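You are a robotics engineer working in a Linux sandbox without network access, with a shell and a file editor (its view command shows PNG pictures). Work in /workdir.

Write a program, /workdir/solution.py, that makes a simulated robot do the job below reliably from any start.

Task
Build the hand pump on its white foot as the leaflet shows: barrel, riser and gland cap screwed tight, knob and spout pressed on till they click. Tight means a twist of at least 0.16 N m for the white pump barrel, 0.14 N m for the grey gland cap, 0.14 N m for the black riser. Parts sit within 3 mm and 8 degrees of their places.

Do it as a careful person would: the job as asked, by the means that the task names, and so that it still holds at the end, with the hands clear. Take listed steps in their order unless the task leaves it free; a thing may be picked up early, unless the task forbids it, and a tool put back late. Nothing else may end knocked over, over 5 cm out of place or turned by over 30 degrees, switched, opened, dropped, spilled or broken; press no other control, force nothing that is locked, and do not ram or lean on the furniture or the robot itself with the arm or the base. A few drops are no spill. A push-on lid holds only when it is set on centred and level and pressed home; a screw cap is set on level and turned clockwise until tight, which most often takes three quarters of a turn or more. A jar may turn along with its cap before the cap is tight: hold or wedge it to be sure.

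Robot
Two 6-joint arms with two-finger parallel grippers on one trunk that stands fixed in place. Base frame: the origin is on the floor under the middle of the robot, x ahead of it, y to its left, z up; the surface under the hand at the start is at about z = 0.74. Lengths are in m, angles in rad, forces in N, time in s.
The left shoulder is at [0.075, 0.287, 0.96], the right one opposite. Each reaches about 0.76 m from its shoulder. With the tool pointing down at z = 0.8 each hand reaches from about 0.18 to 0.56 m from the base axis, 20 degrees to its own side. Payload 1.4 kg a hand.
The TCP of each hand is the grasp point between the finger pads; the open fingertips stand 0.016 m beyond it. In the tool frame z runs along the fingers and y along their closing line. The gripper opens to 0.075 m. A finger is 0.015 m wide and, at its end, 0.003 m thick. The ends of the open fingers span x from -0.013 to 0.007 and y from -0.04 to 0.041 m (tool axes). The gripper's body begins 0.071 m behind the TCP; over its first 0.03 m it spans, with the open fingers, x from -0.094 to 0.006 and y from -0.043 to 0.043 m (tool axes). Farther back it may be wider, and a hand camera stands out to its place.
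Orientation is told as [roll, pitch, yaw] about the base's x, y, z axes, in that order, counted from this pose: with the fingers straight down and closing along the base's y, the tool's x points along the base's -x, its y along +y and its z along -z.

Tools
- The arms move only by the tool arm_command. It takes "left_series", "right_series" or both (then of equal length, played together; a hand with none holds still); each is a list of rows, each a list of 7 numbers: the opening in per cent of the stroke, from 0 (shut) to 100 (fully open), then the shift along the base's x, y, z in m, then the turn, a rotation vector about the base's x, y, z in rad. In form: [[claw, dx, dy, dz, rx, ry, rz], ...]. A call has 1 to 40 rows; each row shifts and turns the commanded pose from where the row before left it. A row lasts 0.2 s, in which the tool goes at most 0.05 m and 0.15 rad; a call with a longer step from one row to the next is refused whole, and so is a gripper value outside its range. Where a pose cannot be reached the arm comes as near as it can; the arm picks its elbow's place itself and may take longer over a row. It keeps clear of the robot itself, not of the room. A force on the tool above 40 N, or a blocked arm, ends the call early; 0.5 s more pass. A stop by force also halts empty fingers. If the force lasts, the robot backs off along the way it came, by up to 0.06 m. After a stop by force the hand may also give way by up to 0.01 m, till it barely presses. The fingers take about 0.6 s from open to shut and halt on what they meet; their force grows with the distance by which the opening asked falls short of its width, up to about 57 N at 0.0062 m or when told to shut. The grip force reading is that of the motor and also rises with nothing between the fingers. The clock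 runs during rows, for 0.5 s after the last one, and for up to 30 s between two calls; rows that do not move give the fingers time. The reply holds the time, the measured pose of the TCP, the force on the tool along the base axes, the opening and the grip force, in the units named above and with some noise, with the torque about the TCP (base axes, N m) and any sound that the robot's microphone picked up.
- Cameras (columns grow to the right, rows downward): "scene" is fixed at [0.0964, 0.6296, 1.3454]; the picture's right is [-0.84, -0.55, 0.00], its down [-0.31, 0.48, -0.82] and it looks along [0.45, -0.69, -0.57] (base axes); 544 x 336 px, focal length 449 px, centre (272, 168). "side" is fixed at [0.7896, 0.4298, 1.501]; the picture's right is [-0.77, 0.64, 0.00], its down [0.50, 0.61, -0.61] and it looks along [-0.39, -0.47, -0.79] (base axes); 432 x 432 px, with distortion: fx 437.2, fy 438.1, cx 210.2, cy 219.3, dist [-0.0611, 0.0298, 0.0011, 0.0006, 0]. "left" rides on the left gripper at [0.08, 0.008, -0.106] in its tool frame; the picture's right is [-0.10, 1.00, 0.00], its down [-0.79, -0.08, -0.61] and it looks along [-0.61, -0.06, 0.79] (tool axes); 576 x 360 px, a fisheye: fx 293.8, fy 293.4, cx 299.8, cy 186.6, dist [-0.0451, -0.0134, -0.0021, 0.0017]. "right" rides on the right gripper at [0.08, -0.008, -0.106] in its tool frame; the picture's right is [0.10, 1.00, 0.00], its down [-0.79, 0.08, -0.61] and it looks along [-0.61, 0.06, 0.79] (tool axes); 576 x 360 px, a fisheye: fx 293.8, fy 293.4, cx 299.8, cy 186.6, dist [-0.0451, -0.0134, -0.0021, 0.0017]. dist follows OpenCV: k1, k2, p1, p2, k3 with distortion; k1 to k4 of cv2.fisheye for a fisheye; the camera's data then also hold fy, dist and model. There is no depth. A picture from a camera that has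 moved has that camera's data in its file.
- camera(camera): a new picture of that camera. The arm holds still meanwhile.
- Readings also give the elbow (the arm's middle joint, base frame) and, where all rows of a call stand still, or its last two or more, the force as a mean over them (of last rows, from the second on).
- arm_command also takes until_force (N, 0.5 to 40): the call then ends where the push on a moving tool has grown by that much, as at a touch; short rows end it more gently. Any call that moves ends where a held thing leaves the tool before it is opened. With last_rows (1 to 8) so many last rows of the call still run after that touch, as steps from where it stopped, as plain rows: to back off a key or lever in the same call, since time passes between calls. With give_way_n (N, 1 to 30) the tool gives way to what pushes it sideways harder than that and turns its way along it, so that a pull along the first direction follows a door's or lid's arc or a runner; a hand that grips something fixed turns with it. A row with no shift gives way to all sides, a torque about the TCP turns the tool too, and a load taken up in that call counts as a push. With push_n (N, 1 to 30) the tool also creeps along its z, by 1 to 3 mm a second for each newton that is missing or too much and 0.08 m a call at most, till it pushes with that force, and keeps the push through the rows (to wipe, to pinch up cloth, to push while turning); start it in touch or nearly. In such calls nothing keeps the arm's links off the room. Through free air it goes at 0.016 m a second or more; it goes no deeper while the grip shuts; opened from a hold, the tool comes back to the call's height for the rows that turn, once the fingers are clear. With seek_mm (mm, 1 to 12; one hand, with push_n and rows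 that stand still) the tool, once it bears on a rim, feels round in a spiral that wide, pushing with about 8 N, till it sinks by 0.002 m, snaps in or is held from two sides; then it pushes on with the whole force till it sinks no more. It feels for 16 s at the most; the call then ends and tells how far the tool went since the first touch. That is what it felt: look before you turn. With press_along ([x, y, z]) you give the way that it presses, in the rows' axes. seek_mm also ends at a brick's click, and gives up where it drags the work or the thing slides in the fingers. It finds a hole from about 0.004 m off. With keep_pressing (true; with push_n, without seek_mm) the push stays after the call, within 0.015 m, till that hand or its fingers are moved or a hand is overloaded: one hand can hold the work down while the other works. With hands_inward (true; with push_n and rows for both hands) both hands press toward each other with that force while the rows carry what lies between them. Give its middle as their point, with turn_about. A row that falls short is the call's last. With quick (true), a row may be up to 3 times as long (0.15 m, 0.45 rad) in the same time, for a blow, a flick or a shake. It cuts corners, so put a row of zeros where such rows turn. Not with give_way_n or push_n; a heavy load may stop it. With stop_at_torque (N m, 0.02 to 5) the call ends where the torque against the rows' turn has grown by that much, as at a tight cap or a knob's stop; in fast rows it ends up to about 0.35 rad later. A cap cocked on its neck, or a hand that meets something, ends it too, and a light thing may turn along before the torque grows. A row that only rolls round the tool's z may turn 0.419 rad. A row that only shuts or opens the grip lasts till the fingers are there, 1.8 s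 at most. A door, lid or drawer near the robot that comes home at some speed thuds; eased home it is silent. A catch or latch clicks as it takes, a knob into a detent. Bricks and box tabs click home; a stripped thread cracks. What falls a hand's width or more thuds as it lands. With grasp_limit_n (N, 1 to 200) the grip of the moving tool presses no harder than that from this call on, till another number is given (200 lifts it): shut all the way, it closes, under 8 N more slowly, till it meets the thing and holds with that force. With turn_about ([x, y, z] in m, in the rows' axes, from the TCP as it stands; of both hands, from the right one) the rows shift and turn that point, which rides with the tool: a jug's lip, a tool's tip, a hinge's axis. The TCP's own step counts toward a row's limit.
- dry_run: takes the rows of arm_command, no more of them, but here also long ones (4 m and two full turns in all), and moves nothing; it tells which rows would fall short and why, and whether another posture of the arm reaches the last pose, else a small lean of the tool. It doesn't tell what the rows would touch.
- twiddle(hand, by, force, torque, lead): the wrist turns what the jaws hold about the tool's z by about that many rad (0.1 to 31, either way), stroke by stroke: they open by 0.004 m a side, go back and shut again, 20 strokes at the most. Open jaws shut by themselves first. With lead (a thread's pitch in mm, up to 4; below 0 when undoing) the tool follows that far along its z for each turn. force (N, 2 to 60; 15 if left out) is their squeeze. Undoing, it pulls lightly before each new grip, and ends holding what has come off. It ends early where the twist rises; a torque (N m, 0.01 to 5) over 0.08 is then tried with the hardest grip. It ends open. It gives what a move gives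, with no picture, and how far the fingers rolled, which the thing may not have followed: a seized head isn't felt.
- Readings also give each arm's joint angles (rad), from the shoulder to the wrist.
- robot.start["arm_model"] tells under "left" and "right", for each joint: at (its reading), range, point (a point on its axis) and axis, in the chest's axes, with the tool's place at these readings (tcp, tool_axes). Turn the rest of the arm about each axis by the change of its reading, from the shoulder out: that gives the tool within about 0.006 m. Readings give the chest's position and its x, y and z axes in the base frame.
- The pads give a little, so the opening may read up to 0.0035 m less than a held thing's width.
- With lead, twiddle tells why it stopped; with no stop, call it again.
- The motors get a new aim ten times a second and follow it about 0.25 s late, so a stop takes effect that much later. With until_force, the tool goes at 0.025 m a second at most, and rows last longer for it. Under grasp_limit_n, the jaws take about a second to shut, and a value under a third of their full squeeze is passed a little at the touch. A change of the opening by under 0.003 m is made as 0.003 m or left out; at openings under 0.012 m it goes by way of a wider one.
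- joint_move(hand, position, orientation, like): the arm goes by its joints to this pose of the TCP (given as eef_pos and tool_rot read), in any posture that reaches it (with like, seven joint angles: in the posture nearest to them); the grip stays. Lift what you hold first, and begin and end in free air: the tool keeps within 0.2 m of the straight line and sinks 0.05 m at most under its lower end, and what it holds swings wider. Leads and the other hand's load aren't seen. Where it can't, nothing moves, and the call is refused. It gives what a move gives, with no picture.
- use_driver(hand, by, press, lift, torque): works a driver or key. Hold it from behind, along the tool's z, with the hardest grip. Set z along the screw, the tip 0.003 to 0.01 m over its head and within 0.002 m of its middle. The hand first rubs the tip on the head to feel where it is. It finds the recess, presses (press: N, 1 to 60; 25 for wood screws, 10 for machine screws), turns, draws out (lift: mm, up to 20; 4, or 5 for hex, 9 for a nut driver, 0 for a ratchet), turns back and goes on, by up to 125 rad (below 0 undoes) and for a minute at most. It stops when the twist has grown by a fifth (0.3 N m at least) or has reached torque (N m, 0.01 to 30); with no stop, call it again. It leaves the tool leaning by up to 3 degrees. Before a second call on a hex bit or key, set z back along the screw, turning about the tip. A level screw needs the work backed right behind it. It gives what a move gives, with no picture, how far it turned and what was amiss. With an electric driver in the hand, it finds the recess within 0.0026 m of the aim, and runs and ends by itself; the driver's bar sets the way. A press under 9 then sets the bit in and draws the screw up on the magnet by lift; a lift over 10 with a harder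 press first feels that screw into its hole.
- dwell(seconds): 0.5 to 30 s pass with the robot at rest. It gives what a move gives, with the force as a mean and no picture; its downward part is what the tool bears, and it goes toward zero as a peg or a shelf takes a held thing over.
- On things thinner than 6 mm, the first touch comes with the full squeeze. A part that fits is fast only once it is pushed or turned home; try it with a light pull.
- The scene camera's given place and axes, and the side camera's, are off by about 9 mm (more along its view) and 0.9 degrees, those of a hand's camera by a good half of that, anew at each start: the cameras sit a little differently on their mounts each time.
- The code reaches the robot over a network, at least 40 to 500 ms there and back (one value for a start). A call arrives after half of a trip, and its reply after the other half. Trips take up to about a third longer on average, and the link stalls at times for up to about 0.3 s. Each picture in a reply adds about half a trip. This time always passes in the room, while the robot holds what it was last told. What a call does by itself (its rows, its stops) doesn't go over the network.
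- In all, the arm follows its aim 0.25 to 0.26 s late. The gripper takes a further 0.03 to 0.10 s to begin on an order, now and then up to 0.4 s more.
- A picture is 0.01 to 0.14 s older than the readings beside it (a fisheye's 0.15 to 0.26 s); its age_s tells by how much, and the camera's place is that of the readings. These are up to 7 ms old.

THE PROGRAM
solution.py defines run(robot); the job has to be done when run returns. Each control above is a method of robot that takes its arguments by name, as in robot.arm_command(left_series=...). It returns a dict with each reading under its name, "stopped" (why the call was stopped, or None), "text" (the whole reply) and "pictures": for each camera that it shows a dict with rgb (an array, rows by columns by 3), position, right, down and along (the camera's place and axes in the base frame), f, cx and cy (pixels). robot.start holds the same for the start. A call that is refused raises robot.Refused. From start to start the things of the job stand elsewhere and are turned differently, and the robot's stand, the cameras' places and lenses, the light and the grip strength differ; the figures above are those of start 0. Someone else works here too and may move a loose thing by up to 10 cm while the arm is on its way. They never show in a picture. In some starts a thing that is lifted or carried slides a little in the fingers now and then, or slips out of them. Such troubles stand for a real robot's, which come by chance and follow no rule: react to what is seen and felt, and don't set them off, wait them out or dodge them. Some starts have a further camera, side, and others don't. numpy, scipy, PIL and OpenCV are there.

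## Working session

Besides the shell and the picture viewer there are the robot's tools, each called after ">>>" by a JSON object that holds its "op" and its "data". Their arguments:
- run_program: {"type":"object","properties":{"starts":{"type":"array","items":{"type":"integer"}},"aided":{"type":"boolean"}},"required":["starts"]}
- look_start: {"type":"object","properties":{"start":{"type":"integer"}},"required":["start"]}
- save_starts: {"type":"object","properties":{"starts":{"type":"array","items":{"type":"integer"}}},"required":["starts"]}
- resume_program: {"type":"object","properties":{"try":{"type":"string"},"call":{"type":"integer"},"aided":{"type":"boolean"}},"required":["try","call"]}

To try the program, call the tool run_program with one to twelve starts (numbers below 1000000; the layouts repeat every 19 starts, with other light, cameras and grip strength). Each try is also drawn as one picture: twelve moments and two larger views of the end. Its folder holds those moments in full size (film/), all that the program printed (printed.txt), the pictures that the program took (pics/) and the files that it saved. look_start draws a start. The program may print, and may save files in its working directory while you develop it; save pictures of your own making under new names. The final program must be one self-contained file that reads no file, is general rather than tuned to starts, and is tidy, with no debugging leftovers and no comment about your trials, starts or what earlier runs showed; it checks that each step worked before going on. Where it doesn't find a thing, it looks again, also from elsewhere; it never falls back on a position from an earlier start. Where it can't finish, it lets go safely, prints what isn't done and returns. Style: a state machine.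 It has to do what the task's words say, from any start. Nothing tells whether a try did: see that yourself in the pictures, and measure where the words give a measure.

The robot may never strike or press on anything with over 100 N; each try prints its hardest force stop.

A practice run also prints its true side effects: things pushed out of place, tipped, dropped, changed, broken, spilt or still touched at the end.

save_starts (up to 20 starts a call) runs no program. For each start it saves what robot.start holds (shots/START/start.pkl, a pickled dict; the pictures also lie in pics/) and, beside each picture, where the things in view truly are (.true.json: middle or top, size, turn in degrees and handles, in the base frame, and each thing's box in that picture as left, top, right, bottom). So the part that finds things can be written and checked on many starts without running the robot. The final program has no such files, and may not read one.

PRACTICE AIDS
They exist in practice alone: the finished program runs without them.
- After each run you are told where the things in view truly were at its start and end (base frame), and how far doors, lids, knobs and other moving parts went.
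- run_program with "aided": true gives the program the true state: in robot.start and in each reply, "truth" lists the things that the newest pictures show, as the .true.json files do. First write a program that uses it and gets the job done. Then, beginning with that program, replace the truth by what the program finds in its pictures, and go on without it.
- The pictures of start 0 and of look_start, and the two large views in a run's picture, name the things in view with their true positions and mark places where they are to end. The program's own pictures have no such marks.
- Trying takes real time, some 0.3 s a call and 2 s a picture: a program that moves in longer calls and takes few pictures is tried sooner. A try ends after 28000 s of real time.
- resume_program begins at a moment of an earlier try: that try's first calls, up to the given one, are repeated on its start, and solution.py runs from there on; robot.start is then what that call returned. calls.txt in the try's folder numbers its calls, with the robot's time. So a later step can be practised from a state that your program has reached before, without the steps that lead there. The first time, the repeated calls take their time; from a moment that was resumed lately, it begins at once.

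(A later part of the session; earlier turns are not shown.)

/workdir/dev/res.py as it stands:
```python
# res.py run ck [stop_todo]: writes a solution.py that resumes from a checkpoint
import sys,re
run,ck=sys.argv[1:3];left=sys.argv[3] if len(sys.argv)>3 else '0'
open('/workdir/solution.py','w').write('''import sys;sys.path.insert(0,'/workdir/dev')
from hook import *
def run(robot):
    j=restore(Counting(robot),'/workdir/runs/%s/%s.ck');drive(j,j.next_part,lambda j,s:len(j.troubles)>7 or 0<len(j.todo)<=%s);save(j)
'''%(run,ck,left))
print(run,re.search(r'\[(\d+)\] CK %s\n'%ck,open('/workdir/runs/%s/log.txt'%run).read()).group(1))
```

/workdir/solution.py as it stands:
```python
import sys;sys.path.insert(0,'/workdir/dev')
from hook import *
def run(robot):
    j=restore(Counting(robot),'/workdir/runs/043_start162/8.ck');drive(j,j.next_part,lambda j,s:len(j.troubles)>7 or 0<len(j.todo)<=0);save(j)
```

```bash
cd /workdir && cat src/70_bench.py
```

```text
# ---------------------------------------------------------------------------- the work place

@dataclass
class Hold:
    """A part in a hand, with its pose in the tool's frame."""
    part: Part
    arm: Arm
    pose: np.ndarray
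    width: float

    def body(self):
        return Body(self.part.shape, self.arm.tool @ self.pose)

    def core(self):
        """Where the part's centre line passes between the pads, and its direction there."""
        point, direction = self.part.shape.core(apply(inverse(self.pose), UP * 6 * MM))
        return apply(self.pose, point), self.pose[:3, :3] @ direction

    def centre(self):
        """Moves the part into the plane midway between the fingers, as their shutting does."""
        pivot, axis = self.core()
        self.pose = shifted(turned_about(self.pose, pivot, rot_between(axis, axis * [1, 0, 1])), pivot * [0, -1, 0])


class Bench:
    """What is known of the work place, and the ways to look at it and to move through it."""
    SURE, LIKELY = 0.5, 0.44  # merits of a sighting
    PACE, CARRYING_PACE = 0.13, np.repeat([0.03, 0.06], 3)  # joint angles in a row; a part that slips shouldn't fly
    # High poses from which a hand looks for the foot: x, y to its own side, heading and tilt in degrees.
    LOOKOUTS = ([(0.42, 0.28, 0, 15), (0.42, 0.08, -15, 20), (0.44, 0.14, -45, 25)],
                [(0.44, 0.3, 20, 25), (0.33, 0.12, -15, 10), (0.4, 0.0, -35, 25)])
    SWEEP = [(x, y, 0) for x in (-0.11, 0.12) for y in (0, 0.16, -0.16, 0.32, -0.32)]

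    def __init__(self, robot):
        self.arms = {hand: Arm(robot, hand) for hand in HANDS}
        self.palettes = {hand: Palette() for hand in HANDS}
        self.random = np.random.default_rng(1)
        self.foot = self.ground = self.hold = None
        self.loose, self.built, self.traces, self.handled = {}, {}, {}, set()
        self.surveyed, self.charted, self.coming = [], [], []

    def bodies(self, without=None):
        """The foot and the parts on it and on the table."""
        poses = {**{part: sighting.pose for part, sighting in self.loose.items()}, **self.built}
        parts = [Body(part.shape, pose) for part, pose in poses.items() if part is not without]
        return [Body(FOOT, self.foot), *parts, *self.coming]

    def seat(self, part, turn=0.0):
        return self.foot @ frame(rot_z(np.pi + turn), part.seat)

    def foresee(self, parts):
        """The same work place, but as if these parts also stood on their seats."""
        later = copy(self)
        later.coming = [Body(part.shape, self.seat(part)) for part in parts if part not in self.built]
        return later

    def lose(self, part):
        """A part isn't where it was."""
        pose = self.built.pop(part) if part in self.built else self.loose.pop(part).pose
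        self.traces[part] = apply(pose, part.shape.middle)

    # ---- room to move

    def distance(self, points, bodies):
        """How far points are from the bodies and all else but the table, as far as that matters.
        Till the table is mapped, all that is low or near the leaflet counts as taken."""
        if self.ground.field is None:
            beyond_foot = apply(inverse(self.foot), points)[..., 0]
            nearest = np.minimum(points[..., 2] - TABLE_Z - 0.09, 0.4 * (0.17 - beyond_foot))
        else:
            nearest = self.ground.distance(points) - 2 * MM
        nearest = np.minimum(nearest, 40 * MM + LINK_GIRTH)
        for body in bodies:
            near = norm(points - body.middle) < body.shape.bound + 50 * MM
            nearest[near] = np.minimum(nearest[near], body.distance(points[near]))
        return nearest

    def room(self, arm, tools, q, widths, bodies):
        """For poses of an arm: how far it stays from everything but the table, and from the table."""
        points, links = gripper_points(tools, widths), arm.links(q)
        room = np.min([(self.distance(points, bodies) - SKIN_GIRTH).min(axis=-1), trunk_room(arm.hand, q),
                       self.distance(links, bodies).min(axis=-1) - 0.6 * LINK_GIRTH], axis=0)
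        return room, (points[..., 2] - TABLE_Z - SKIN_GIRTH / 2).min(axis=-1)

    def apart(self, arm, tools, q):
        """For poses of an arm: how far it stays from the other one."""
        other = self.arms[OTHER[arm.hand]]
        palm = np.array([(0, 0, -0.02), (-0.05, 0, -0.07), (0, 0, -0.08), (0.08, 0, -0.115)])
        mine = np.concatenate([apply(tools, palm), arm.links(q)], axis=-2)
        others = np.vstack([apply(other.tool, palm), other.links(other.q)])
        return norm(mine[..., None, :] - others).min(axis=(-1, -2)) - 0.125

    def path_room(self, arm, q):
        """How far the arm and what it holds stay from all things, along joint angles q."""
        tools, bodies = arm.model.tool(q), self.bodies()
        rooms = [*self.room(arm, tools, q, max(arm.width, arm.opening), bodies), self.apart(arm, tools, q) + 20 * MM]
        if self.hold and self.hold.arm is arm:
            load = apply(tools @ self.hold.pose, self.hold.part.skin[::7])
            rooms += [self.distance(load, bodies).min(axis=-1), load[..., 2].min(axis=-1) - TABLE_Z]
        elif self.hold:
            rooms.append(self.hold.body().distance(gripper_points(tools, arm.width)).min(axis=-1) - 15 * MM)
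        return np.min(rooms, axis=0)

    def travel(self, arm, goal):
        """Takes an arm to these joint angles, by the least detour that leaves it room."""
        options = []
        ways = [np.array([arm.q, first, last, goal]) for first, last in product(arm.detours(arm.q), arm.detours(goal))]
        for corners in sorted(ways, key=lambda way: abs(way[[1, 2]] - way[[0, 3]]).max(axis=1).sum()):
            path = np.vstack([corners[0], *subdivided(corners, 0.025), corners[-1]])
            room = np.minimum(self.path_room(arm, path), 30 * MM)
            wanted = np.min([room[end] - 4 * MM + 0.12 * abs(path - path[end]).max(axis=1) for end in (0, -1)], axis=0)
            if (room > np.minimum(wanted - 14 * MM, 8 * MM)).all():
                options.append(((np.minimum(wanted, 28 * MM) - room).max(), len(options), corners))
                if options[-1][0] <= 0.1 * MM * len(options):
                    break
        if not options:
            raise Trouble("no free way for the arm")
        pace = self.CARRYING_PACE if self.hold and self.hold.arm is arm else self.PACE
        if not arm.run(subdivided(min(options)[2], pace) or [goal]):
            raise Trouble("the arm was stopped on its way")

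    def park(self, arm):
        goal = arm.parking()
        if abs(goal - arm.q).max() > 0.15:
            if self.ground:
                self.travel(arm, goal)
            else:
                arm.run([goal])

    def turn_to(self, hand):
        """Gives the table over to one arm."""
        self.park(self.arms[OTHER[hand]])
        return self.arms[hand]

    # ---- looking

    def look(self, arm):
        """Takes a picture, and learns from it what there is to learn about the arm and the table."""
        view = arm.view()
        view.blockers = self.arms[OTHER[arm.hand]].bodies()[-len(GRIPPER_BODY):]
        if self.hold:
            view.blockers.append(self.hold.body())
        if self.foot is None:
            pose = search_foot(view)
            if pose is None:
                return view
            self.foot = frame(rot_z(np.arctan2(pose[1, 0], pose[0, 0])), (*pose[:2, 3], TABLE_Z))
            self.ground = Ground(self.foot)
        view.sighted = sight_foot(arm, view, self.foot, self.bodies()[1:])
        if view.sighted and not self.built:
            self.palettes[arm.hand].learn(view, self.foot, self.bodies()[1:])
        if self.ground.field is not None:
            self.take_in(arm, view)
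        return view

    def take_in(self, arm, view):
        self.palettes[arm.hand].sort(view)
        if np.trace(view.doubt[:3, :3]) < (5 * MM) ** 2:
            self.ground.carve(view)

    def viewpoints(self, arm, target, distances, count=2500):
        """Safe poses of an arm, as joint angles and eyes, from which its camera sees the target."""
        def draw(low, high):
            return self.random.uniform(low, high, count)

        heading = np.arctan2(*(target - arm_base(arm.hand))[1::-1]) + draw(-1, 1)
        turns = tilted_tool(np.zeros(3), heading, draw(-10, 60) * DEG)[:, :3, :3] @ rot_z(draw(-1.2, 1.2))
        lean = draw(14, 32) * DEG
        sights = unit(np.stack([-np.sin(lean), draw(-0.2, 0.2), np.cos(lean)], axis=1)) * draw(*distances)[:, None]
        tools = frame(turns, target - (turns @ (arm.model.mount[:3, 3] + sights)[..., None])[..., 0])
        q, margin = arm.model.joints(tools)
        tools, q = tools[margin > 0.08][:400], q[margin > 0.08][:400]
        safe = self.path_room(arm, q) > 30 * MM if len(q) else []
        return q[safe], (tools @ arm.model.mount)[safe, :3, 3]

    def look_at(self, target, distances=(0.17, 0.28), steepness=0.85, unlike=()):
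        """A list with a picture of a place from as near as may be, from about this steeply above
        it and across the given views; it is empty where no camera gets there. A hand that holds
        a part stays where it is."""
        holder, options = self.hold and self.hold.arm, []
        for arm in self.arms.values():
            for q, eye in zip(*self.viewpoints(arm, target, distances)) if arm is not holder else ():
                way = unit(eye - target)
                novelty = min([norm(np.cross(way, unit(view.eye - target))) for view in unlike] + [1])
                options.append((2 * abs(way[2] - steepness) + 5 * norm(eye - target) - 1.5 * novelty
                                + 0.15 * abs(q - arm.q).max(), arm, q, eye))
        around = target + circle(5) * 12 * MM + UP * 10 * MM
        bodies = [body for body in self.bodies() if body.distance(target) > 5 * MM]
        bodies += holder.bodies() if holder else []

        def hidden(eye):
            return np.max([body.hides(around, eye, MM) for body in bodies] + [[0] * 5], axis=0).mean()

        options = [(cost + 2 * hidden(eye), arm, q)
                   for cost, arm, q, eye in sorted(options, key=lambda option: option[0])[:25]]
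        for _, arm, q in sorted(options, key=lambda option: option[0])[:4]:
            with suppress(Trouble):
                self.travel(arm if holder else self.turn_to(arm.hand), q)
                return [self.look(arm)]
        return []

    def survey(self):
        """Finds the foot, calibrates both arms on it, and maps the table with the parts on it."""
        for arm in self.arms.values():
            self.park(arm)
        taken = []
        for lookouts, arm in product(self.LOOKOUTS, self.arms.values()):
            if not arm.model.sights:
                taken += self.survey_with(arm, lookouts)
        if not all(arm.model.sights for arm in self.arms.values()):
            raise Trouble("the white foot wasn't found")
        for arm, view, q, trailing in taken:
            if not view.sighted:
                view.pose, view.doubt = arm.model.expect(q, trailing)
            self.take_in(arm, view)
            self.surveyed.append(view)
        for part in (STRAINER, INLET_VALVE, OUTLET_VALVE, KNOB, BARREL, PLUNGER, CAP, RISER, SPOUT):
            for sighting in search_part(part, self.surveyed, self.ground, self.bodies())[:1]:
                self.loose[part] = sighting
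                if sighting.merit < self.SURE:
                    self.lose(part)
        self.charted = self.bodies()
        self.ground.update(self.surveyed, self.charted)
        for view in self.surveyed:
            view.slope_x = view.slope_y = view.strokes = None

    def survey_with(self, arm, lookouts):
        """Has one arm look for the foot from high up, then at the foot from where that teaches most,
        then at its half of the table. Returns the views with the arm's state at each."""
        side, taken = SIDE[arm.hand], []

        def look_from(q=None):
            with suppress(Trouble):
                if q is not None:
                    self.travel(arm, q)
                taken.append((arm, self.look(arm), arm.q, arm.trailing))

        self.turn_to(arm.hand)
        for x, y, heading, tilt in lookouts:
            arm.run([arm.model.joints(tilted_tool((x, y * side, 0.935), heading * side * DEG, tilt * DEG))[0]])
            if not taken:
                arm.find_mount()
            look_from()
        if not arm.model.sights:
            arm.run([arm.parking()])
            return []
        q, _ = self.viewpoints(arm, apply(self.foot, FOOT.middle), (0.2, 0.34))
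        slopes = arm.model.camera(q, 0 * q)[1] if len(q) else None
        for _ in range(min(6, len(q))):
            doubts = slopes @ arm.model.doubt @ slopes.transpose(0, 2, 1) + 3 * ArmModel.SCATTER
            best = np.linalg.slogdet(doubts)[1].argmax()
            slopes[best] = 0
            look_from(q[best])
        for x, y in ((0.14, 0.04), (0.12, 0.25), (-0.08, 0.25), (-0.13, 0.06)):
            target = apply(self.foot, np.array([x, y * side, 0]))
            q, eyes = self.viewpoints(arm, target, (0.24, 0.34))
            if len(q):
                look_from(q[unit(eyes - target)[:, 2].argmax()])
        return taken

    def search_near(self, part, views, spot):
        """Sightings of a loose part near a spot. One that was in hand may have fallen onto the foot."""
        bodies = self.bodies()
        found = search_part(part, views, self.ground, bodies, spot)
        if part in self.handled and bodies[0].distance(spot) < 70 * MM and not (found and found[0].merit > 0.6):
            for level in FOOT.levels:
                found += search_part(part, views, self.ground, bodies, spot, level)
            for guess in best_first(found)[:3]:
                if len(views) > 1 and 0.1 < guess.merit < 0.6:
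                    leaning = search_leaning(part, views[-3:], guess.pose, bodies, part.shape.middle, -8 * MM, 12 * MM)
                    found += [replace(sighting, merit=sighting.merit - 0.06) for sighting in leaning]
        return best_first(found)

    def inspect(self, part, place):
        """The best sighting of a part in two close looks at a place. If it was elsewhere when the
        table was mapped, it can't be where something bulky stands."""
        close = self.look_at(place, steepness=0.95)
        close += self.look_at(place, steepness=0.7, unlike=close)
        found = self.search_near(part, close, place)
        if any(body.shape is part.shape for body in self.charted):
            bulky = self.ground.bulky(self.bodies())
            found = [sighting for sighting in found
                     if bulky[self.ground.index(apply(sighting.pose, part.skin))].mean() < 0.5]
        return found[0] if found else Sighting(None, None)

    def hunt(self, part, enough):
        """Looks for a loose part: first where it was last, then all over the table, till a sighting
        has enough merit. Returns whether it was found."""
        spots, views, places, best = apply(self.foot, np.array(self.SWEEP)), [], [], Sighting(None, None)
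        if part in self.traces:
            trace = np.array([*self.traces[part][:2], TABLE_Z])
            spots = [trace, trace, *sorted(spots, key=lambda spot: norm(spot - trace))]
        for spot in spots:
            views += self.look_at(spot, (0.22, 0.32), unlike=views[-1:])
            for guess in self.search_near(part, views, spot)[:2]:
                middle = apply(guess.pose, part.shape.middle)
                if guess.merit > 0.22 and all(norm(middle - place) > 30 * MM for place in places):
                    places.append(middle)
                    best = best_first([best, self.inspect(part, middle)])[0]
            if best.merit > enough:
                break
        if best.merit > self.LIKELY:
            self.loose[part] = best
            self.charted.append(Body(part.shape, best.pose))
            self.ground.update(self.surveyed, self.charted)
        return part in self.loose

    def review(self, view, without=None):
        """Follows loose parts that are no longer where they were."""
        for part, sighting in list(self.loose.items()):
            bodies, points = self.bodies(without=part), apply(sighting.pose, part.skin[::9])
            middle = points.mean(axis=0)
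            if part is without or norm(middle - view.eye) > 0.33 or view.shows(points, bodies).mean() < 0.7:
                continue
            merit = measure(part, [view], sighting.pose, resting(1.5 * MM, 2 * DEG), bodies).merit
            if merit < 0.3:
                found = search_part(part, [view], self.ground, bodies, middle)
                if found and found[0].merit > max(0.45, merit + 0.25):
                    self.loose[part] = found[0]
                elif colour_share(part, view, sighting.pose, bodies) < 0.25:
                    self.lose(part)

    def sight_hold(self, views):
        """Measures how the part sits in the fingers, from the picture of the hand that holds it and
        any of the other hand. A pose far from the known one has to fit clearly better."""
        hold, shape = self.hold, self.hold.part.shape
        to_tool = hold.arm.model.mount @ inverse(views[0].pose)
        bodies = [Body(body.shape, to_tool @ body.pose) for body in self.bodies()]
        views = [copy(view) for view in views]
        for view in views:
            view.pose = to_tool @ view.pose
            view.blockers = [] if view is views[0] else gripper_bodies(frame(), hold.arm.width)
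        (pivot, axis), closing = hold.core(), np.array([0.0, 1.0, 0.0])
        axes = np.stack([np.cross(closing, axis), closing, axis], axis=1)
        prior = spread([1.2 * MM, 0.5 * MM, 1.2 * MM], [0.8 * DEG, 2 * DEG, 3 * DEG], axes) / len(views) ** 2
        shifts = np.mgrid[-6:7:1.5, 0:1, -15:16:1.5].reshape(3, -1).T * MM @ axes.T
        others = np.vstack([shifted(turned_about(hold.pose, pivot, rot_y(turn)), shifts)
                            for turn in np.arange(-24, 25, 3) * DEG])
        slid = others[outline_scores(shape, views, hold.pose, others, bodies).argmax()]
        starts = [(hold.pose, 0.0), (slid, 0.08 if len(views) == 1 else 0.0)]
        if len(views) > 1 and hold.part.round:
            starts += [(turned_about(hold.pose, pivot, rot(axes[:, 0] * turn * DEG)), 0.07)
                       for turn in (-24, -12, 12, 24)]
        fits = [(fit_pose(shape, views, start, prior, (5, 3, 2, 2), bodies, pivot=pivot), margin)
                for start, margin in starts]
        best, _ = max([(fit, margin) for fit, margin in fits if fit.count >= 0.6 * fits[0][0].count],
                      key=lambda option: option[0].support - option[1])
        if best.support > 0.35:
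            hold.pose = best.pose
        return best.support

    def lowest_hold(self, seat, opening):
        """The height above its seat to which the hand can take the part and still open."""
        hold = self.hold
        heights = hold.part.perch + np.arange(0.5, 7.6) * MM
        tools = shifted(seat, heights[:, None] * UP) @ inverse(hold.pose)
        q = hold.arm.model.joints(tools)[0]
        room = np.minimum(*(self.room(hold.arm, tools, q, width, self.bodies())[0] for width in (hold.width, opening)))
        return heights[np.argmax(room >= min(MM, room.max()))]

    def sight_opening(self, view, host):
        """How far to the side of its place the top of a built part shows in this view."""
        if host is None:
            return np.zeros(3)
        pose, top = self.built[host], UP * host.skin[:, 2].max()
        play = spread(0.3 * MM, (2 if host is PLUNGER else 0.2) * DEG)
        prior = np.linalg.inv(np.linalg.inv(play) + view.doubt_at(pose[:3, 3]))
        fit = fit_pose(host.shape, [view], pose, prior, (6, 4, 3, 2, 2), self.bodies(without=host), pivot=pose[:3, 3])
        seen = fit.pose if fit.support > 0.4 else pose
        return (apply(seen, top) - apply(self.foot, host.seat)) * [1, 1, 0]

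    def sight_built(self, part, views):
        """Measures a part on its seat, or caught above it, be it level or leaning."""
        pose, bodies = frame(self.built[part][:3, :3], apply(self.foot, part.seat)), self.bodies(without=part)
        if not part.round:
            fine = frame(rot_z(np.arange(-14, 15, 2) * DEG))
            sectors = pose @ frame(rot_z(np.arange(12) * 30 * DEG))
            scores = np.array([outline_scores(part.shape, views, sector, sector @ fine, bodies) for sector in sectors])
            scores[0] *= 1.1
            sector, step = np.unravel_index(scores.argmax(), scores.shape)
            pose = sectors[sector] @ fine[step]
        prior = spread([0.7 * MM, 0.7 * MM, 2 * MM], [1.5 * DEG, 1.5 * DEG, 8 * DEG])
        found = [measure(part, views, shifted(pose, UP * height), prior, bodies, (5, 3, 2, 2))
                 for height in np.arange(-4 * MM, part.entry + 2 * MM, 4 * MM)]

        def worth(sighting):
            return sighting.merit * min(1, sighting.count / max(found[1].count, 1)) ** 0.5

        level = max(found, key=worth)
        if level.merit > self.SURE:
            return level
        leaning = max(search_leaning(part, views, pose, bodies, 10 * MM * UP, 0, part.entry + 4 * MM), key=worth)
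        return leaning if worth(leaning) > worth(level) + 0.1 else level
```

>>> {"op": "resume_program", "data": {"try": "043_start162", "call": 746}}

```text
start 162: the program ran to its end; ended at 2069 s after 75 calls; force stops 0; side effects: none; picture: runs/044_start162/film.png
truly, at the start (base frame, m): green strainer middle [0.478, 0.181, 0.751], turned -125.0 degrees; red inlet valve middle [0.361, -0.202, 0.751], turned 127.0 degrees; yellow outlet valve middle [0.566, -0.277, 0.751], turned -45.0 degrees; pump plunger middle [0.631, -0.072, 0.782], turned 137.0 degrees; white pump barrel middle [0.652, 0.088, 0.764], turned -28.0 degrees; black riser middle [0.535, 0.004, 0.757], turned 93.0 degrees; grey gland cap middle [0.373, -0.046, 0.749], turned -130.0 degrees; blue pump knob middle [0.406, 0.045, 0.753], turned 102.0 degrees; swivel spout middle [0.578, -0.108, 0.748], turned -99.0 degrees
truly, at the end (base frame, m): green strainer middle [0.49, -0.08, 0.781], turned -171.0 degrees; red inlet valve middle [0.49, -0.08, 0.79], turned -157.0 degrees; yellow outlet valve middle [0.49, -0.166, 0.782], turned 38.0 degrees; pump plunger middle [0.49, -0.08, 0.853], turned 134.0 degrees; white pump barrel middle [0.49, -0.08, 0.813], turned 45.0 degrees; black riser middle [0.49, -0.165, 0.796], turned -105.0 degrees; grey gland cap middle [0.49, -0.08, 0.852], turned -147.0 degrees; blue pump knob middle [0.49, -0.08, 0.896], turned 87.0 degrees; swivel spout middle [0.469, -0.165, 0.854], turned -90.0 degrees; black dust cap middle [0.405, -0.515, 0.75], turned -90.0 degrees; round charger middle [0.485, -0.52, 0.757], turned -90.0 degrees; red blade fuse middle [0.385, -0.597, 0.754], turned -90.0 degrees; battery voltmeter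 middle [0.56, -0.52, 0.754], turned -90.0 degrees; blue blade fuse middle [0.385, -0.645, 0.754], turned -90.0 degrees; orange blade fuse middle [0.385, -0.693, 0.754], turned -90.0 degrees
```

```bash
cd /workdir && python dev/sm.py 044 | cut -c1-1500; cut -c1-220 runs/044_start162/log.txt | head -60; python dev/res.py 043_start143 8
```

```text
044_start162 #8 dn p2 *snap END todo 0
[746] CK 8
[746] APPROACH spout  |r t72 z73 ->93(0.45,0.14) |r t70 z43 ->seat
[752]   settle [ 0.1 -0.3 -2.2] 
[753]   straight [-1.8 -1.3 -1.3]
[756]   grip 38 11.9 32.8
[757]   straight [-1.1  1.9 -3.5]
[758]   hold 0.461 [-11.6  -0.3   9.8   0.7  -9.9   1.1] foot [True]
[758] SET_DOWN spout  |r t82 z84 ->93(0.53,-0.26) |r t70 z43 ->seat
[760]   hold 0.486 [ 0.6 -0.1 -0.4 -0.6  3.8  1.5] foot [True]
[760] SET_DOWN spout  |r t79 z83 ->93(0.45,0.14) |r t70 z43 ->seat
[763]   hold 0.455 [-1.7  0.7  0.7  1.4 -1.6 -0.7] foot [True]
[764]   straight [-1.4  2.8  1.7]
[769]   straight [ 1.4 -1.7 -1.2]
[769] APPROACH spout  |r t70 z43 ->seat
[774]   settle [ 0.8 -1.9 -1.4] 
[778]   grip 38 10.8 30.8
[780]   hold 0.654 [ 0.9  0.7 -1.2  4.  -0.6  0.8] foot [False]
[780] SET_IN spout  |r t70 z40 ->seat
[786]   hold 0.603 [-0.3  0.5  0.2 -0.4  0.6  0.6] foot [True, True]
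[786]   lowest 2
[786]   opening [ 0.13 -0.27]
[788]   settle [-0.3  0.2  0.5] [ 0.3 -0.3 87.6] [-0.2  0.4]
[790]   push 4 [ 0.7  0.6 78.1] [0.2 0.5] [ 0.4 -1.4  1.9]
[790]   in [ 0.7  0.6 78.1] [0.2 0.5]
[792]   push 4 [ 0.8  0.8 78. ] [-0.  -1.4] [-4.5 -0.9  5.9]
[794]   settle [0.2 0.6 1.9] [ 0.9  0.  89. ] [-0.5  0.1]
[795]   in [ 0.3  0.4 78.8] [ 0.3 -0.3]
[797]   push 4 [ 0.   0.2 66.2] [ 0.6 -0. ] [-0.1 -1.   5.2]
[800]   straight [-0.8  3.8  0.9]
[800] VERIFY spout 
[801]   built 0.56 153 [ 0.9  0.5 67.8] [-1.1 -0.4] yaw 174
[804]   built 0.58 287 [ 0.7  0.  66.7] [-1.2 -0.3] yaw 178
[804] PRESS spout 
[810]   settle [ 0.1 -0.5  1.6] 
[811]   stroke right tilt 10 arc -1 w 11 op 34 z 153
[812]   grip 200 11.2 57.8
[813]   push 10  [ 0.5  0.7 12.8]
[814]   SOUND heard: snap
[814]   push 15  [ 4.2  1.9 13.5]
[817]   straight [ 0.4 -2.8 -0.7]
[817] VERIFY spout 
[818]   built 0.71 86 [ 0.2 -0.2 62.9] [0.  0.7] yaw -179
[820]   built 0.69 205 [-0.2 -0.1 63.8] [0.4 0.6] yaw -179
[820] FINISH spout 
[821] END todo 0
[821] cpu 97.2 rss 630
043_start143 759
```

View /workdir/runs/044_start162/film.png

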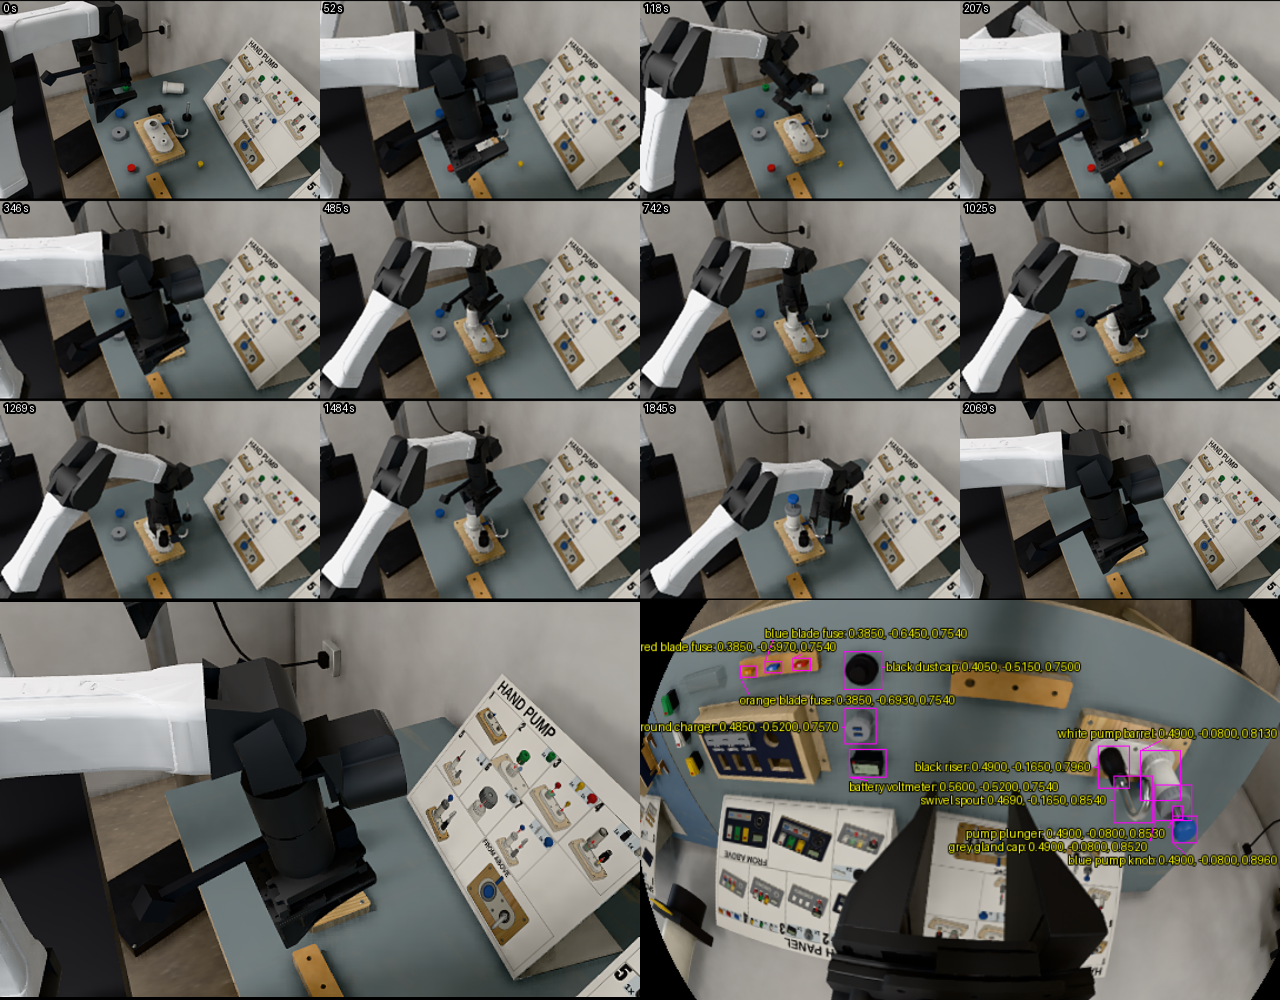

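>>> {"op": "resume_program", "data": {"try": "043_start143", "call": 759}}

```text
start 143: the program ran to its end; ended at 2118 s after 65 calls; force stops 0; side effects: none; picture: runs/045_start143/film.png
truly, at the start (base frame, m): green strainer middle [0.478, 0.181, 0.751], turned -125.0 degrees; red inlet valve middle [0.361, -0.202, 0.751], turned 127.0 degrees; yellow outlet valve middle [0.566, -0.277, 0.751], turned -45.0 degrees; pump plunger middle [0.631, -0.072, 0.782], turned 137.0 degrees; white pump barrel middle [0.652, 0.088, 0.764], turned -28.0 degrees; black riser middle [0.535, 0.004, 0.757], turned 93.0 degrees; grey gland cap middle [0.373, -0.046, 0.749], turned -130.0 degrees; blue pump knob middle [0.406, 0.045, 0.753], turned 102.0 degrees; swivel spout middle [0.578, -0.108, 0.748], turned -99.0 degrees; black dust cap middle [0.405, -0.515, 0.75], turned -90.0 degrees; round charger middle [0.485, -0.52, 0.757], turned -90.0 degrees; battery voltmeter middle [0.56, -0.52, 0.754], turned -90.0 degrees
truly, at the end (base frame, m): red inlet valve middle [0.49, -0.08, 0.79], turned -158.0 degrees; yellow outlet valve middle [0.489, -0.166, 0.782], turned 0.0 degrees; pump plunger middle [0.489, -0.08, 0.853], turned 140.0 degrees; white pump barrel middle [0.49, -0.08, 0.813], turned 117.0 degrees; black riser middle [0.49, -0.165, 0.796], turned -87.0 degrees; grey gland cap middle [0.49, -0.08, 0.852], turned -131.0 degrees; blue pump knob middle [0.49, -0.08, 0.896], turned 86.0 degrees; swivel spout middle [0.469, -0.165, 0.854], turned -91.0 degrees; black dust cap middle [0.405, -0.515, 0.75], turned -90.0 degrees; round charger middle [0.485, -0.52, 0.757], turned -90.0 degrees; red blade fuse middle [0.385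, -0.597, 0.754], turned -90.0 degrees; battery voltmeter middle [0.56, -0.52, 0.754], turned -90.0 degrees; blue blade fuse middle [0.385, -0.645, 0.754], turned -90.0 degrees; orange blade fuse middle [0.385, -0.693, 0.754], turned -90.0 degrees
```

```bash
cd /workdir; python dev/sm.py 045 | cut -c1-1500; cut -c1-220 runs/045_start143/log.txt | head -60; cd dev && timeout 500 python mc.py 043_start162/8 SPOUT 40 1
```

```text
045_start143 #8 dn p1 *snap END todo 0
[759] CK 8
[759] APPROACH spout  |r t72 z73 ->93(0.44,0.14) |r t70 z43 ->seat
[763]   settle [-0.2 -1.6  0.4] 
[767]   grip 38 12 33.5
[768]   straight [-2.6  0.8 -3.4]
[769]   hold 0.673 [-0.6 -1.1  0.1  0.7 -0.3  0.2] foot [True]
[769] SET_DOWN spout  |r t72 z73 ->93(0.44,0.14) |r t70 z43 ->seat
[772]   hold 0.609 [-0.5  0.1  0.5 -0.  -0.2  0.5] foot [True]
[773]   straight [-1.1  2.1  1.9]
[778] APPROACH spout  |r t70 z43 ->seat
[782]   settle [-1.3 -0.3 -0. ] 
[783]   straight [-1.6 -2.1 -1.3]
[786]   grip 38 10.9 30.2
[788]   hold 0.595 [ 0.1  1.1 -0.6  2.6 -1.   0.3] foot [False]
[788] SET_IN spout  |r t71 z40 ->seat
[794]   hold 0.609 [ 0.1  0.1 -0.3  0.5  1.1  1.3] foot [True, True]
[794]   lowest 2
[794]   opening [-0.   -0.19]
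[795]   settle [ 0.1 -0.3 -3.5] [-0.  -0.7 83.8] [0.5 0.4]
[796]   in [ 0.5  0.2 78.1] [-0.1 -0.1]
[798]   push 4 [ 0.4 -0.3 66.1] [-0.8  0.5] [-2.6  1.7  4.8]
[801]   straight [-0.4  3.8  1.6]
[801] VERIFY spout 
[802]   built 0.61 162 [ 1.2  0.1 67.3] [-1.5  0.5] yaw -180
[805]   built 0.60 267 [ 1.1  0.5 67.4] [-1.3 -0.6] yaw 178
[805] PRESS spout 
[811]   settle [-0.  -1.4 -0.2] 
[812]   stroke right tilt 10 arc -1 w 11 op 34 z 153
[813]   grip 200 11.2 57.8
[814]   push 10  [ 0.8  0.4 12.5]
[815]   push 15  [ 0.3 -0.1 10. ]
[816]   push 20  [ 1.   0.8 11.7]
[817]   SOUND heard: snap
[817]   push 25  [ 3.3  1.2 17.1]
[820]   straight [-0.6 -2.5 -0.7]
[820] VERIFY spout 
[821]   built 0.68 90 [-0.7  0.3 65.2] [0.7 0.6] yaw -179
[823]   built 0.63 211 [-0.3  0.1 66.2] [0.4 0.7] yaw -179
[823] FINISH spout 
[824] END todo 0
[824] cpu 117 rss 539
```

```bash
cd /workdir/dev && (nohup python -u mc.py 043_start162/8 SPOUT 40 1 > /tmp/mc_spout.txt 2>&1 &) ; cd /workdir && cat src/10_geometry.py src/20_shapes.py
```

```text
"""Builds the hand pump on its foot.

The hand cameras measure everything by fitting the outlines of known shapes. The fixed foot
serves as the reference against which both arms are calibrated while they work. A state machine
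takes each part through: find, plan, pick, (lay down and take anew), set in, fasten, check.
Units are m, rad, N and s. Poses are 4 x 4 matrices, often whole stacks of them.
"""
from contextlib import suppress
from copy import copy
from dataclasses import dataclass, field, replace
from itertools import product

import cv2
import numpy as np
from scipy import ndimage
from scipy.spatial import ConvexHull
from scipy.spatial.transform import Rotation

MM = 0.001
DEG = np.pi / 180
UP = np.array([0.0, 0.0, 1.0])
TABLE_Z = 0.74
HANDS = ("left", "right")
SIDE = {"left": 1, "right": -1}
OTHER = {"left": "right", "right": "left"}
TOOL_DOWN = np.diag([-1.0, 1.0, -1.0])


class Trouble(Exception):
    """A step didn't work out."""


# ---------------------------------------------------------------------------- geometry

def norm(v):
    return np.sqrt(np.sum(np.square(v), axis=-1))


def unit(v):
    return v / (norm(v)[..., None] + 1e-12)


def rot(vector):
    vector = np.array(vector, float)
    return Rotation.from_rotvec(vector.reshape(-1, 3)).as_matrix().reshape(vector.shape + (3,))


def rotvec(matrix):
    return Rotation.from_matrix(np.array(matrix).reshape(-1, 3, 3)).as_rotvec().reshape(matrix.shape[:-1])


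def rot_about(axis, angle):
    i, j = (axis + 1) % 3, (axis + 2) % 3
    matrix = np.zeros(np.shape(angle) + (3, 3))
    matrix[..., axis, axis] = 1
    matrix[..., i, i] = matrix[..., j, j] = np.cos(angle)
    matrix[..., j, i] = np.sin(angle)
    matrix[..., i, j] = -matrix[..., j, i]
    return matrix


def rot_x(angle):
    return rot_about(0, angle)


def rot_y(angle):
    return rot_about(1, angle)


def rot_z(angle):
    return rot_about(2, angle)


def rot_between(a, b):
    """The shortest turn that takes direction a to direction b."""
    return rot(unit(np.cross(a, b)) * angle_between(a, b))


def angle_between(a, b):
    return np.arctan2(norm(np.cross(a, b)), np.sum(a * b, axis=-1))


def wrap(angle):
    return (angle + np.pi) % (2 * np.pi) - np.pi


def frame(turn=np.eye(3), place=(0, 0, 0)):
    pose = np.zeros(np.broadcast_shapes(np.shape(turn)[:-2], np.shape(place)[:-1]) + (4, 4))
    pose[..., :3, :3], pose[..., :3, 3], pose[..., 3, 3] = turn, place, 1
    return pose


def inverse(pose):
    back = np.swapaxes(pose[..., :3, :3], -1, -2)
    return frame(back, -(back @ pose[..., :3, 3:])[..., 0])


def apply(pose, points):
    """Points moved by a pose; a stack of poses gives a stack of point sets."""
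    if pose.ndim == 2:
        return points @ pose[:3, :3].T + pose[:3, 3]
    return points @ np.swapaxes(pose[..., :3, :3], -1, -2) + pose[..., None, :3, 3]


def shifted(pose, offset):
    return frame(pose[..., :3, :3], pose[..., :3, 3] + offset)


def twist(step):
    return frame(rot(step[..., 3:]), step[..., :3])


def nudged(pose, step):
    """The pose shifted by step[:3] and turned about its own origin by step[3:]."""
    return frame(rot(step[..., 3:]) @ pose[..., :3, :3], pose[..., :3, 3] + step[..., :3])


def difference(a, b):
    """The step that nudges pose b to pose a."""
    turn = rotvec(a[..., :3, :3] @ np.swapaxes(b[..., :3, :3], -1, -2))
    return np.concatenate([a[..., :3, 3] - b[..., :3, 3], turn], axis=-1)


def turned_about(pose, centre, turn):
    return frame(turn, centre - turn @ centre) @ pose


def tilted_tool(place, heading, tilt):
    """A tool pose whose fingers lean from straight down toward the heading."""
    return frame(rot_z(heading) @ rot_y(-np.asarray(tilt)) @ TOOL_DOWN, place)


def circle(count, start=0.0, end=2 * np.pi):
    angles = start + (end - start) * (np.arange(count) + 0.5) / count
    return np.stack([np.cos(angles), np.sin(angles), 0 * angles], axis=1)


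def subdivided(corners, step):
    """The points after the first on a path through the corners, at most a step apart in any coordinate."""
    return [point for a, b in zip(corners, corners[1:])
            for point in np.linspace(a, b, int(np.ceil((abs(b - a) / step).max())) + 1)[1:]]


def line(a, b, count):
    share = (np.arange(count)[:, None] + 0.5) / count
    return np.asarray(a, float) * (1 - share) + np.asarray(b, float) * share
# ---------------------------------------------------------------------------- shapes
# A shape gives the signed distance of points to its surface, the edges that an eye at some place
# could see on it, as points with tangents, and lumps: sets of points whose convex hulls cover it.
# All are in the shape's own frame.

def join_edges(pieces):
    return np.vstack([p for p, _ in pieces]), np.vstack([t for _, t in pieces])


def ring_edge(centre, radius, spacing, start=0.0, end=2 * np.pi):
    out = circle(max(6, int((end - start) * radius / spacing)), start, end)
    return centre + radius * out, np.cross(UP, out)


def line_edge(a, b, spacing):
    count = max(1, int(norm(np.subtract(b, a)) / spacing))
    return line(a, b, count), np.tile(unit(np.subtract(b, a)), (count, 1))


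class Lathe:
    """A solid of revolution about z. Its profile, (radius, height) in mm, runs outward along the
    bottom, up the outside and back in; creases are the corners that show as lines."""
    CELL, BORDER = 0.2 * MM, 40 * MM

    def __init__(self, profile, creases=()):
        self.profile, self.creases = np.array(profile, float) * MM, creases
        self.radius, self.height = self.profile.max(axis=0)
        self.middle = UP * self.height / 2
        self.bound = np.hypot(self.radius, self.height / 2)
        self.sides = np.roll(self.profile, -1, axis=0) - self.profile
        self.normals = unit(self.sides[:, ::-1] * [1, -1])
        self.lumps = [np.vstack([circle(14) * r + UP * z for r, z in (corner, corner + side)])
                      for corner, side, normal in zip(self.profile, self.sides, self.normals) if normal[0] > 0.2]
        self.field = None

    def distance(self, points):
        if self.field is None:
            size = (np.array([self.radius, self.height + self.BORDER]) + self.BORDER) / self.CELL
            solid = np.zeros(size.astype(int)[::-1], np.uint8)
            corners = (self.profile + [0, self.BORDER]) / self.CELL
            cv2.fillPoly(solid, [np.rint(corners * 16).astype(np.int32)], 1, shift=4)
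            self.field = self.CELL * (ndimage.distance_transform_edt(1 - solid)
                                      - np.maximum(ndimage.distance_transform_edt(solid) - 1, 0))
        col = np.hypot(points[..., 0], points[..., 1]) / self.CELL + 0.5
        row = (points[..., 2] + self.BORDER) / self.CELL + 0.5
        return self.field[np.clip(row, 0, self.field.shape[0] - 1).astype(int),
                          np.minimum(col, self.field.shape[1] - 1).astype(int)]

    def edges(self, eye, spacing):
        pieces = []
        away, bearing = np.hypot(eye[0], eye[1]) + 1e-9, np.arctan2(eye[1], eye[0])
        for i, (r, z) in enumerate(self.profile):
            if r > 0:
                points, tangents = ring_edge(UP * z, r, spacing)
                sight = np.stack([points[:, :2] @ eye[:2] / r - r, eye[2] - points[:, 2]], axis=1)
                before, after = (sight @ self.normals[[i - 1, i]].T > 0).T
                shown = before | after if i in self.creases else before ^ after
                pieces.append((points[shown], tangents[shown]))
            outward, upward = self.normals[i]
            if outward > 0.2 and norm(self.sides[i]) > 0.8 * spacing:
                cosine = (r - upward / outward * (eye[2] - z)) / away
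                if abs(cosine) < 1:
                    r2, z2 = self.profile[i] + self.sides[i]
                    for angle in bearing + np.array([1, -1]) * np.arccos(cosine):
                        out = np.array([np.cos(angle), np.sin(angle), 0])
                        pieces.append(line_edge(out * r + UP * z, out * r2 + UP * z2, spacing))
        return join_edges(pieces)

    def core(self, point):
        """The point of the centre line that is nearest to a point, and the line's direction."""
        return UP * point[2], UP

    def resting_turns(self):
        """How it can lie on a table: on either end, or on a side of its convex outline that has
        the centre of its mass above it."""
        cells = np.mgrid[0:self.radius:0.5 * MM, 0:1, 0:self.height:0.5 * MM].reshape(3, -1).T
        centre = np.array([0, np.average(cells[:, 2], weights=cells[:, 0] * (self.distance(cells) <= 0))])
        outline = np.vstack([self.profile, self.profile * [-1, 1]])
        hull = ConvexHull(outline)
        tilts = [np.arctan2(outward, -upward)
                 for (outward, upward, _), (a, b) in zip(hull.equations, outline[hull.simplices])
                 if outward > 0.1 and min((centre - a) @ unit(b - a), (centre - b) @ unit(a - b)) > MM]
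        return [rot_y(tilt) for tilt in [0.0, *sorted(tilts), np.pi]]

    def skin(self, spacing):
        """Points spread over the surface, and their normals."""
        pieces = []
        for corner, side, normal in zip(self.profile, self.sides, self.normals):
            for r, z in line(corner, corner + side, max(1, round(norm(side) / spacing))):
                if r > 0:
                    out = circle(max(5, int(2 * np.pi * r / spacing)))
                    pieces.append((out * r + UP * z, out * normal[0] + UP * normal[1]))
        return join_edges(pieces)


class Spout:
    """A turned stem along z with a bent tube on top, whose hook points along x."""

    def __init__(self, stem, tube, bend, sweep, tail):
        self.stem, self.tube = stem, tube * MM
        angles = np.linspace(0, sweep * DEG, 25)
        self.tangents = np.stack([np.sin(angles), 0 * angles, np.cos(angles)], axis=1)
        self.path = UP * stem.height + bend * MM * np.stack(
            [1 - np.cos(angles), 0 * angles, np.sin(angles)], axis=1)
        end = self.path[-1] + self.tangents[-1] * tail * MM
        self.path = np.vstack([self.path, line(self.path[-1], end, 3), end])
        self.tangents = np.vstack([self.tangents, np.tile(self.tangents[-1], (4, 1))])
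        self.radius, self.height = stem.radius, self.path[:, 2].max() + self.tube
        self.middle = np.array([0.4 * bend * MM, 0, 0.55 * self.height])
        self.bound = max(norm(self.middle), norm(self.path - self.middle).max()) + self.tube
        self.lumps = stem.lumps + [np.vstack([self.path[i] + self.tube * self.tube_ring(i, 10) for i in (k, k + 4)])
                                   for k in range(0, len(self.path) - 4, 4)]

    def distance(self, points):
        nearest = self.stem.distance(points)
        for centre in self.path[:-3:2]:
            nearest = np.minimum(nearest, norm(points - centre) - self.tube)
        return nearest

    def core(self, point):
        nearest = norm(self.path - point).argmin()
        return (self.path[nearest], self.tangents[nearest]) if nearest else self.stem.core(point)

    def resting_turns(self):
        return [rot_x(side * 93 * DEG) @ rot_z(-side * 1.5 * DEG) for side in (1, -1)]

    def tube_ring(self, index, count):
        across = np.cross(self.tangents[index], [0, 1, 0])
        return circle(count)[:, :2] @ np.array([across, [0, 1, 0]])

    def edges(self, eye, spacing):
        points, tangents = self.stem.edges(eye, spacing)
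        below = points[:, 2] < self.stem.height - 1e-6
        every = max(1, round(spacing / norm(self.path[1] - self.path[0])))
        path, along = self.path[:-1:every], self.tangents[:-1:every]
        across = self.tube * unit(np.cross(along, path - eye))
        out = self.tube_ring(-1, max(6, int(2 * np.pi * self.tube / spacing)))
        return join_edges([(points[below], tangents[below]), (path + across, along),
                           (path - across, along),
                           (self.path[-1] + self.tube * out, np.cross(self.tangents[-1], out))])

    def skin(self, spacing):
        every = max(1, round(spacing / norm(self.path[1] - self.path[0])))
        pieces = [self.stem.skin(spacing)]
        for index in range(len(self.path) - 1, 0, -every):
            out = self.tube_ring(index, max(5, int(2 * np.pi * self.tube / spacing)))
            pieces.append((self.path[index] + self.tube * out, out))
        return join_edges(pieces)


class Convex:
    """The convex hull of some corners, given in mm."""

    def __init__(self, corners):
        self.corners = np.array(corners, float) * MM
        self.hull = ConvexHull(self.corners)
        self.middle = self.corners.mean(axis=0)
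        self.bound = norm(self.corners - self.middle).max()
        self.lumps = [np.vstack([self.corners] + [line(a, b, 2) for a in self.corners for b in self.corners])]

    def distance(self, points):
        return (points @ self.hull.equations[:, :3].T + self.hull.equations[:, 3]).max(axis=-1)

    def surface(self, spacing):
        """Points spread over the surface, corners first."""
        faces = self.corners[self.hull.simplices]
        ribs = np.vstack([line(face[i - 1], face[i], 24) for face in faces for i in range(3)])
        inner = np.vstack([line(face[0], end, 12) for face in faces for end in line(face[1], face[2], 12)])
        points = list(self.corners)
        for point in np.vstack([ribs, inner]):
            if norm(np.array(points) - point).min() > spacing:
                points.append(point)
        return np.array(points)


def box(xs, ys, zs):
    return Convex([(x, y, z) for x in xs for y in ys for z in zs])


@dataclass
class Body:
    """A shape at a pose."""
    shape: object
    pose: np.ndarray

    @property
    def middle(self):
        return apply(self.pose, self.shape.middle)

    def distance(self, points):
        return self.shape.distance(apply(inverse(self.pose), points))

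    def hides(self, points, eye, slack):
        """For which points the line of sight passes the surface nearer than the slack."""
        sight, length = unit(eye - points), norm(eye - points)
        to_middle = self.middle - points
        along = np.sum(to_middle * sight, axis=1)
        half = np.sqrt(np.maximum((self.shape.bound + 2 * MM) ** 2 - norm(to_middle) ** 2 + along ** 2, 0))
        first, last = np.maximum(along - half, 0), np.minimum(along + half, length - 25 * MM)
        hidden = last > first
        if hidden.any():
            steps = first[hidden, None] + (last - first)[hidden, None] * np.linspace(0.1, 1, 36) ** 2
            samples = points[hidden, None] + steps[..., None] * sight[hidden, None]
            hidden[hidden] = self.distance(samples).min(axis=1) < slack
        return hidden
```

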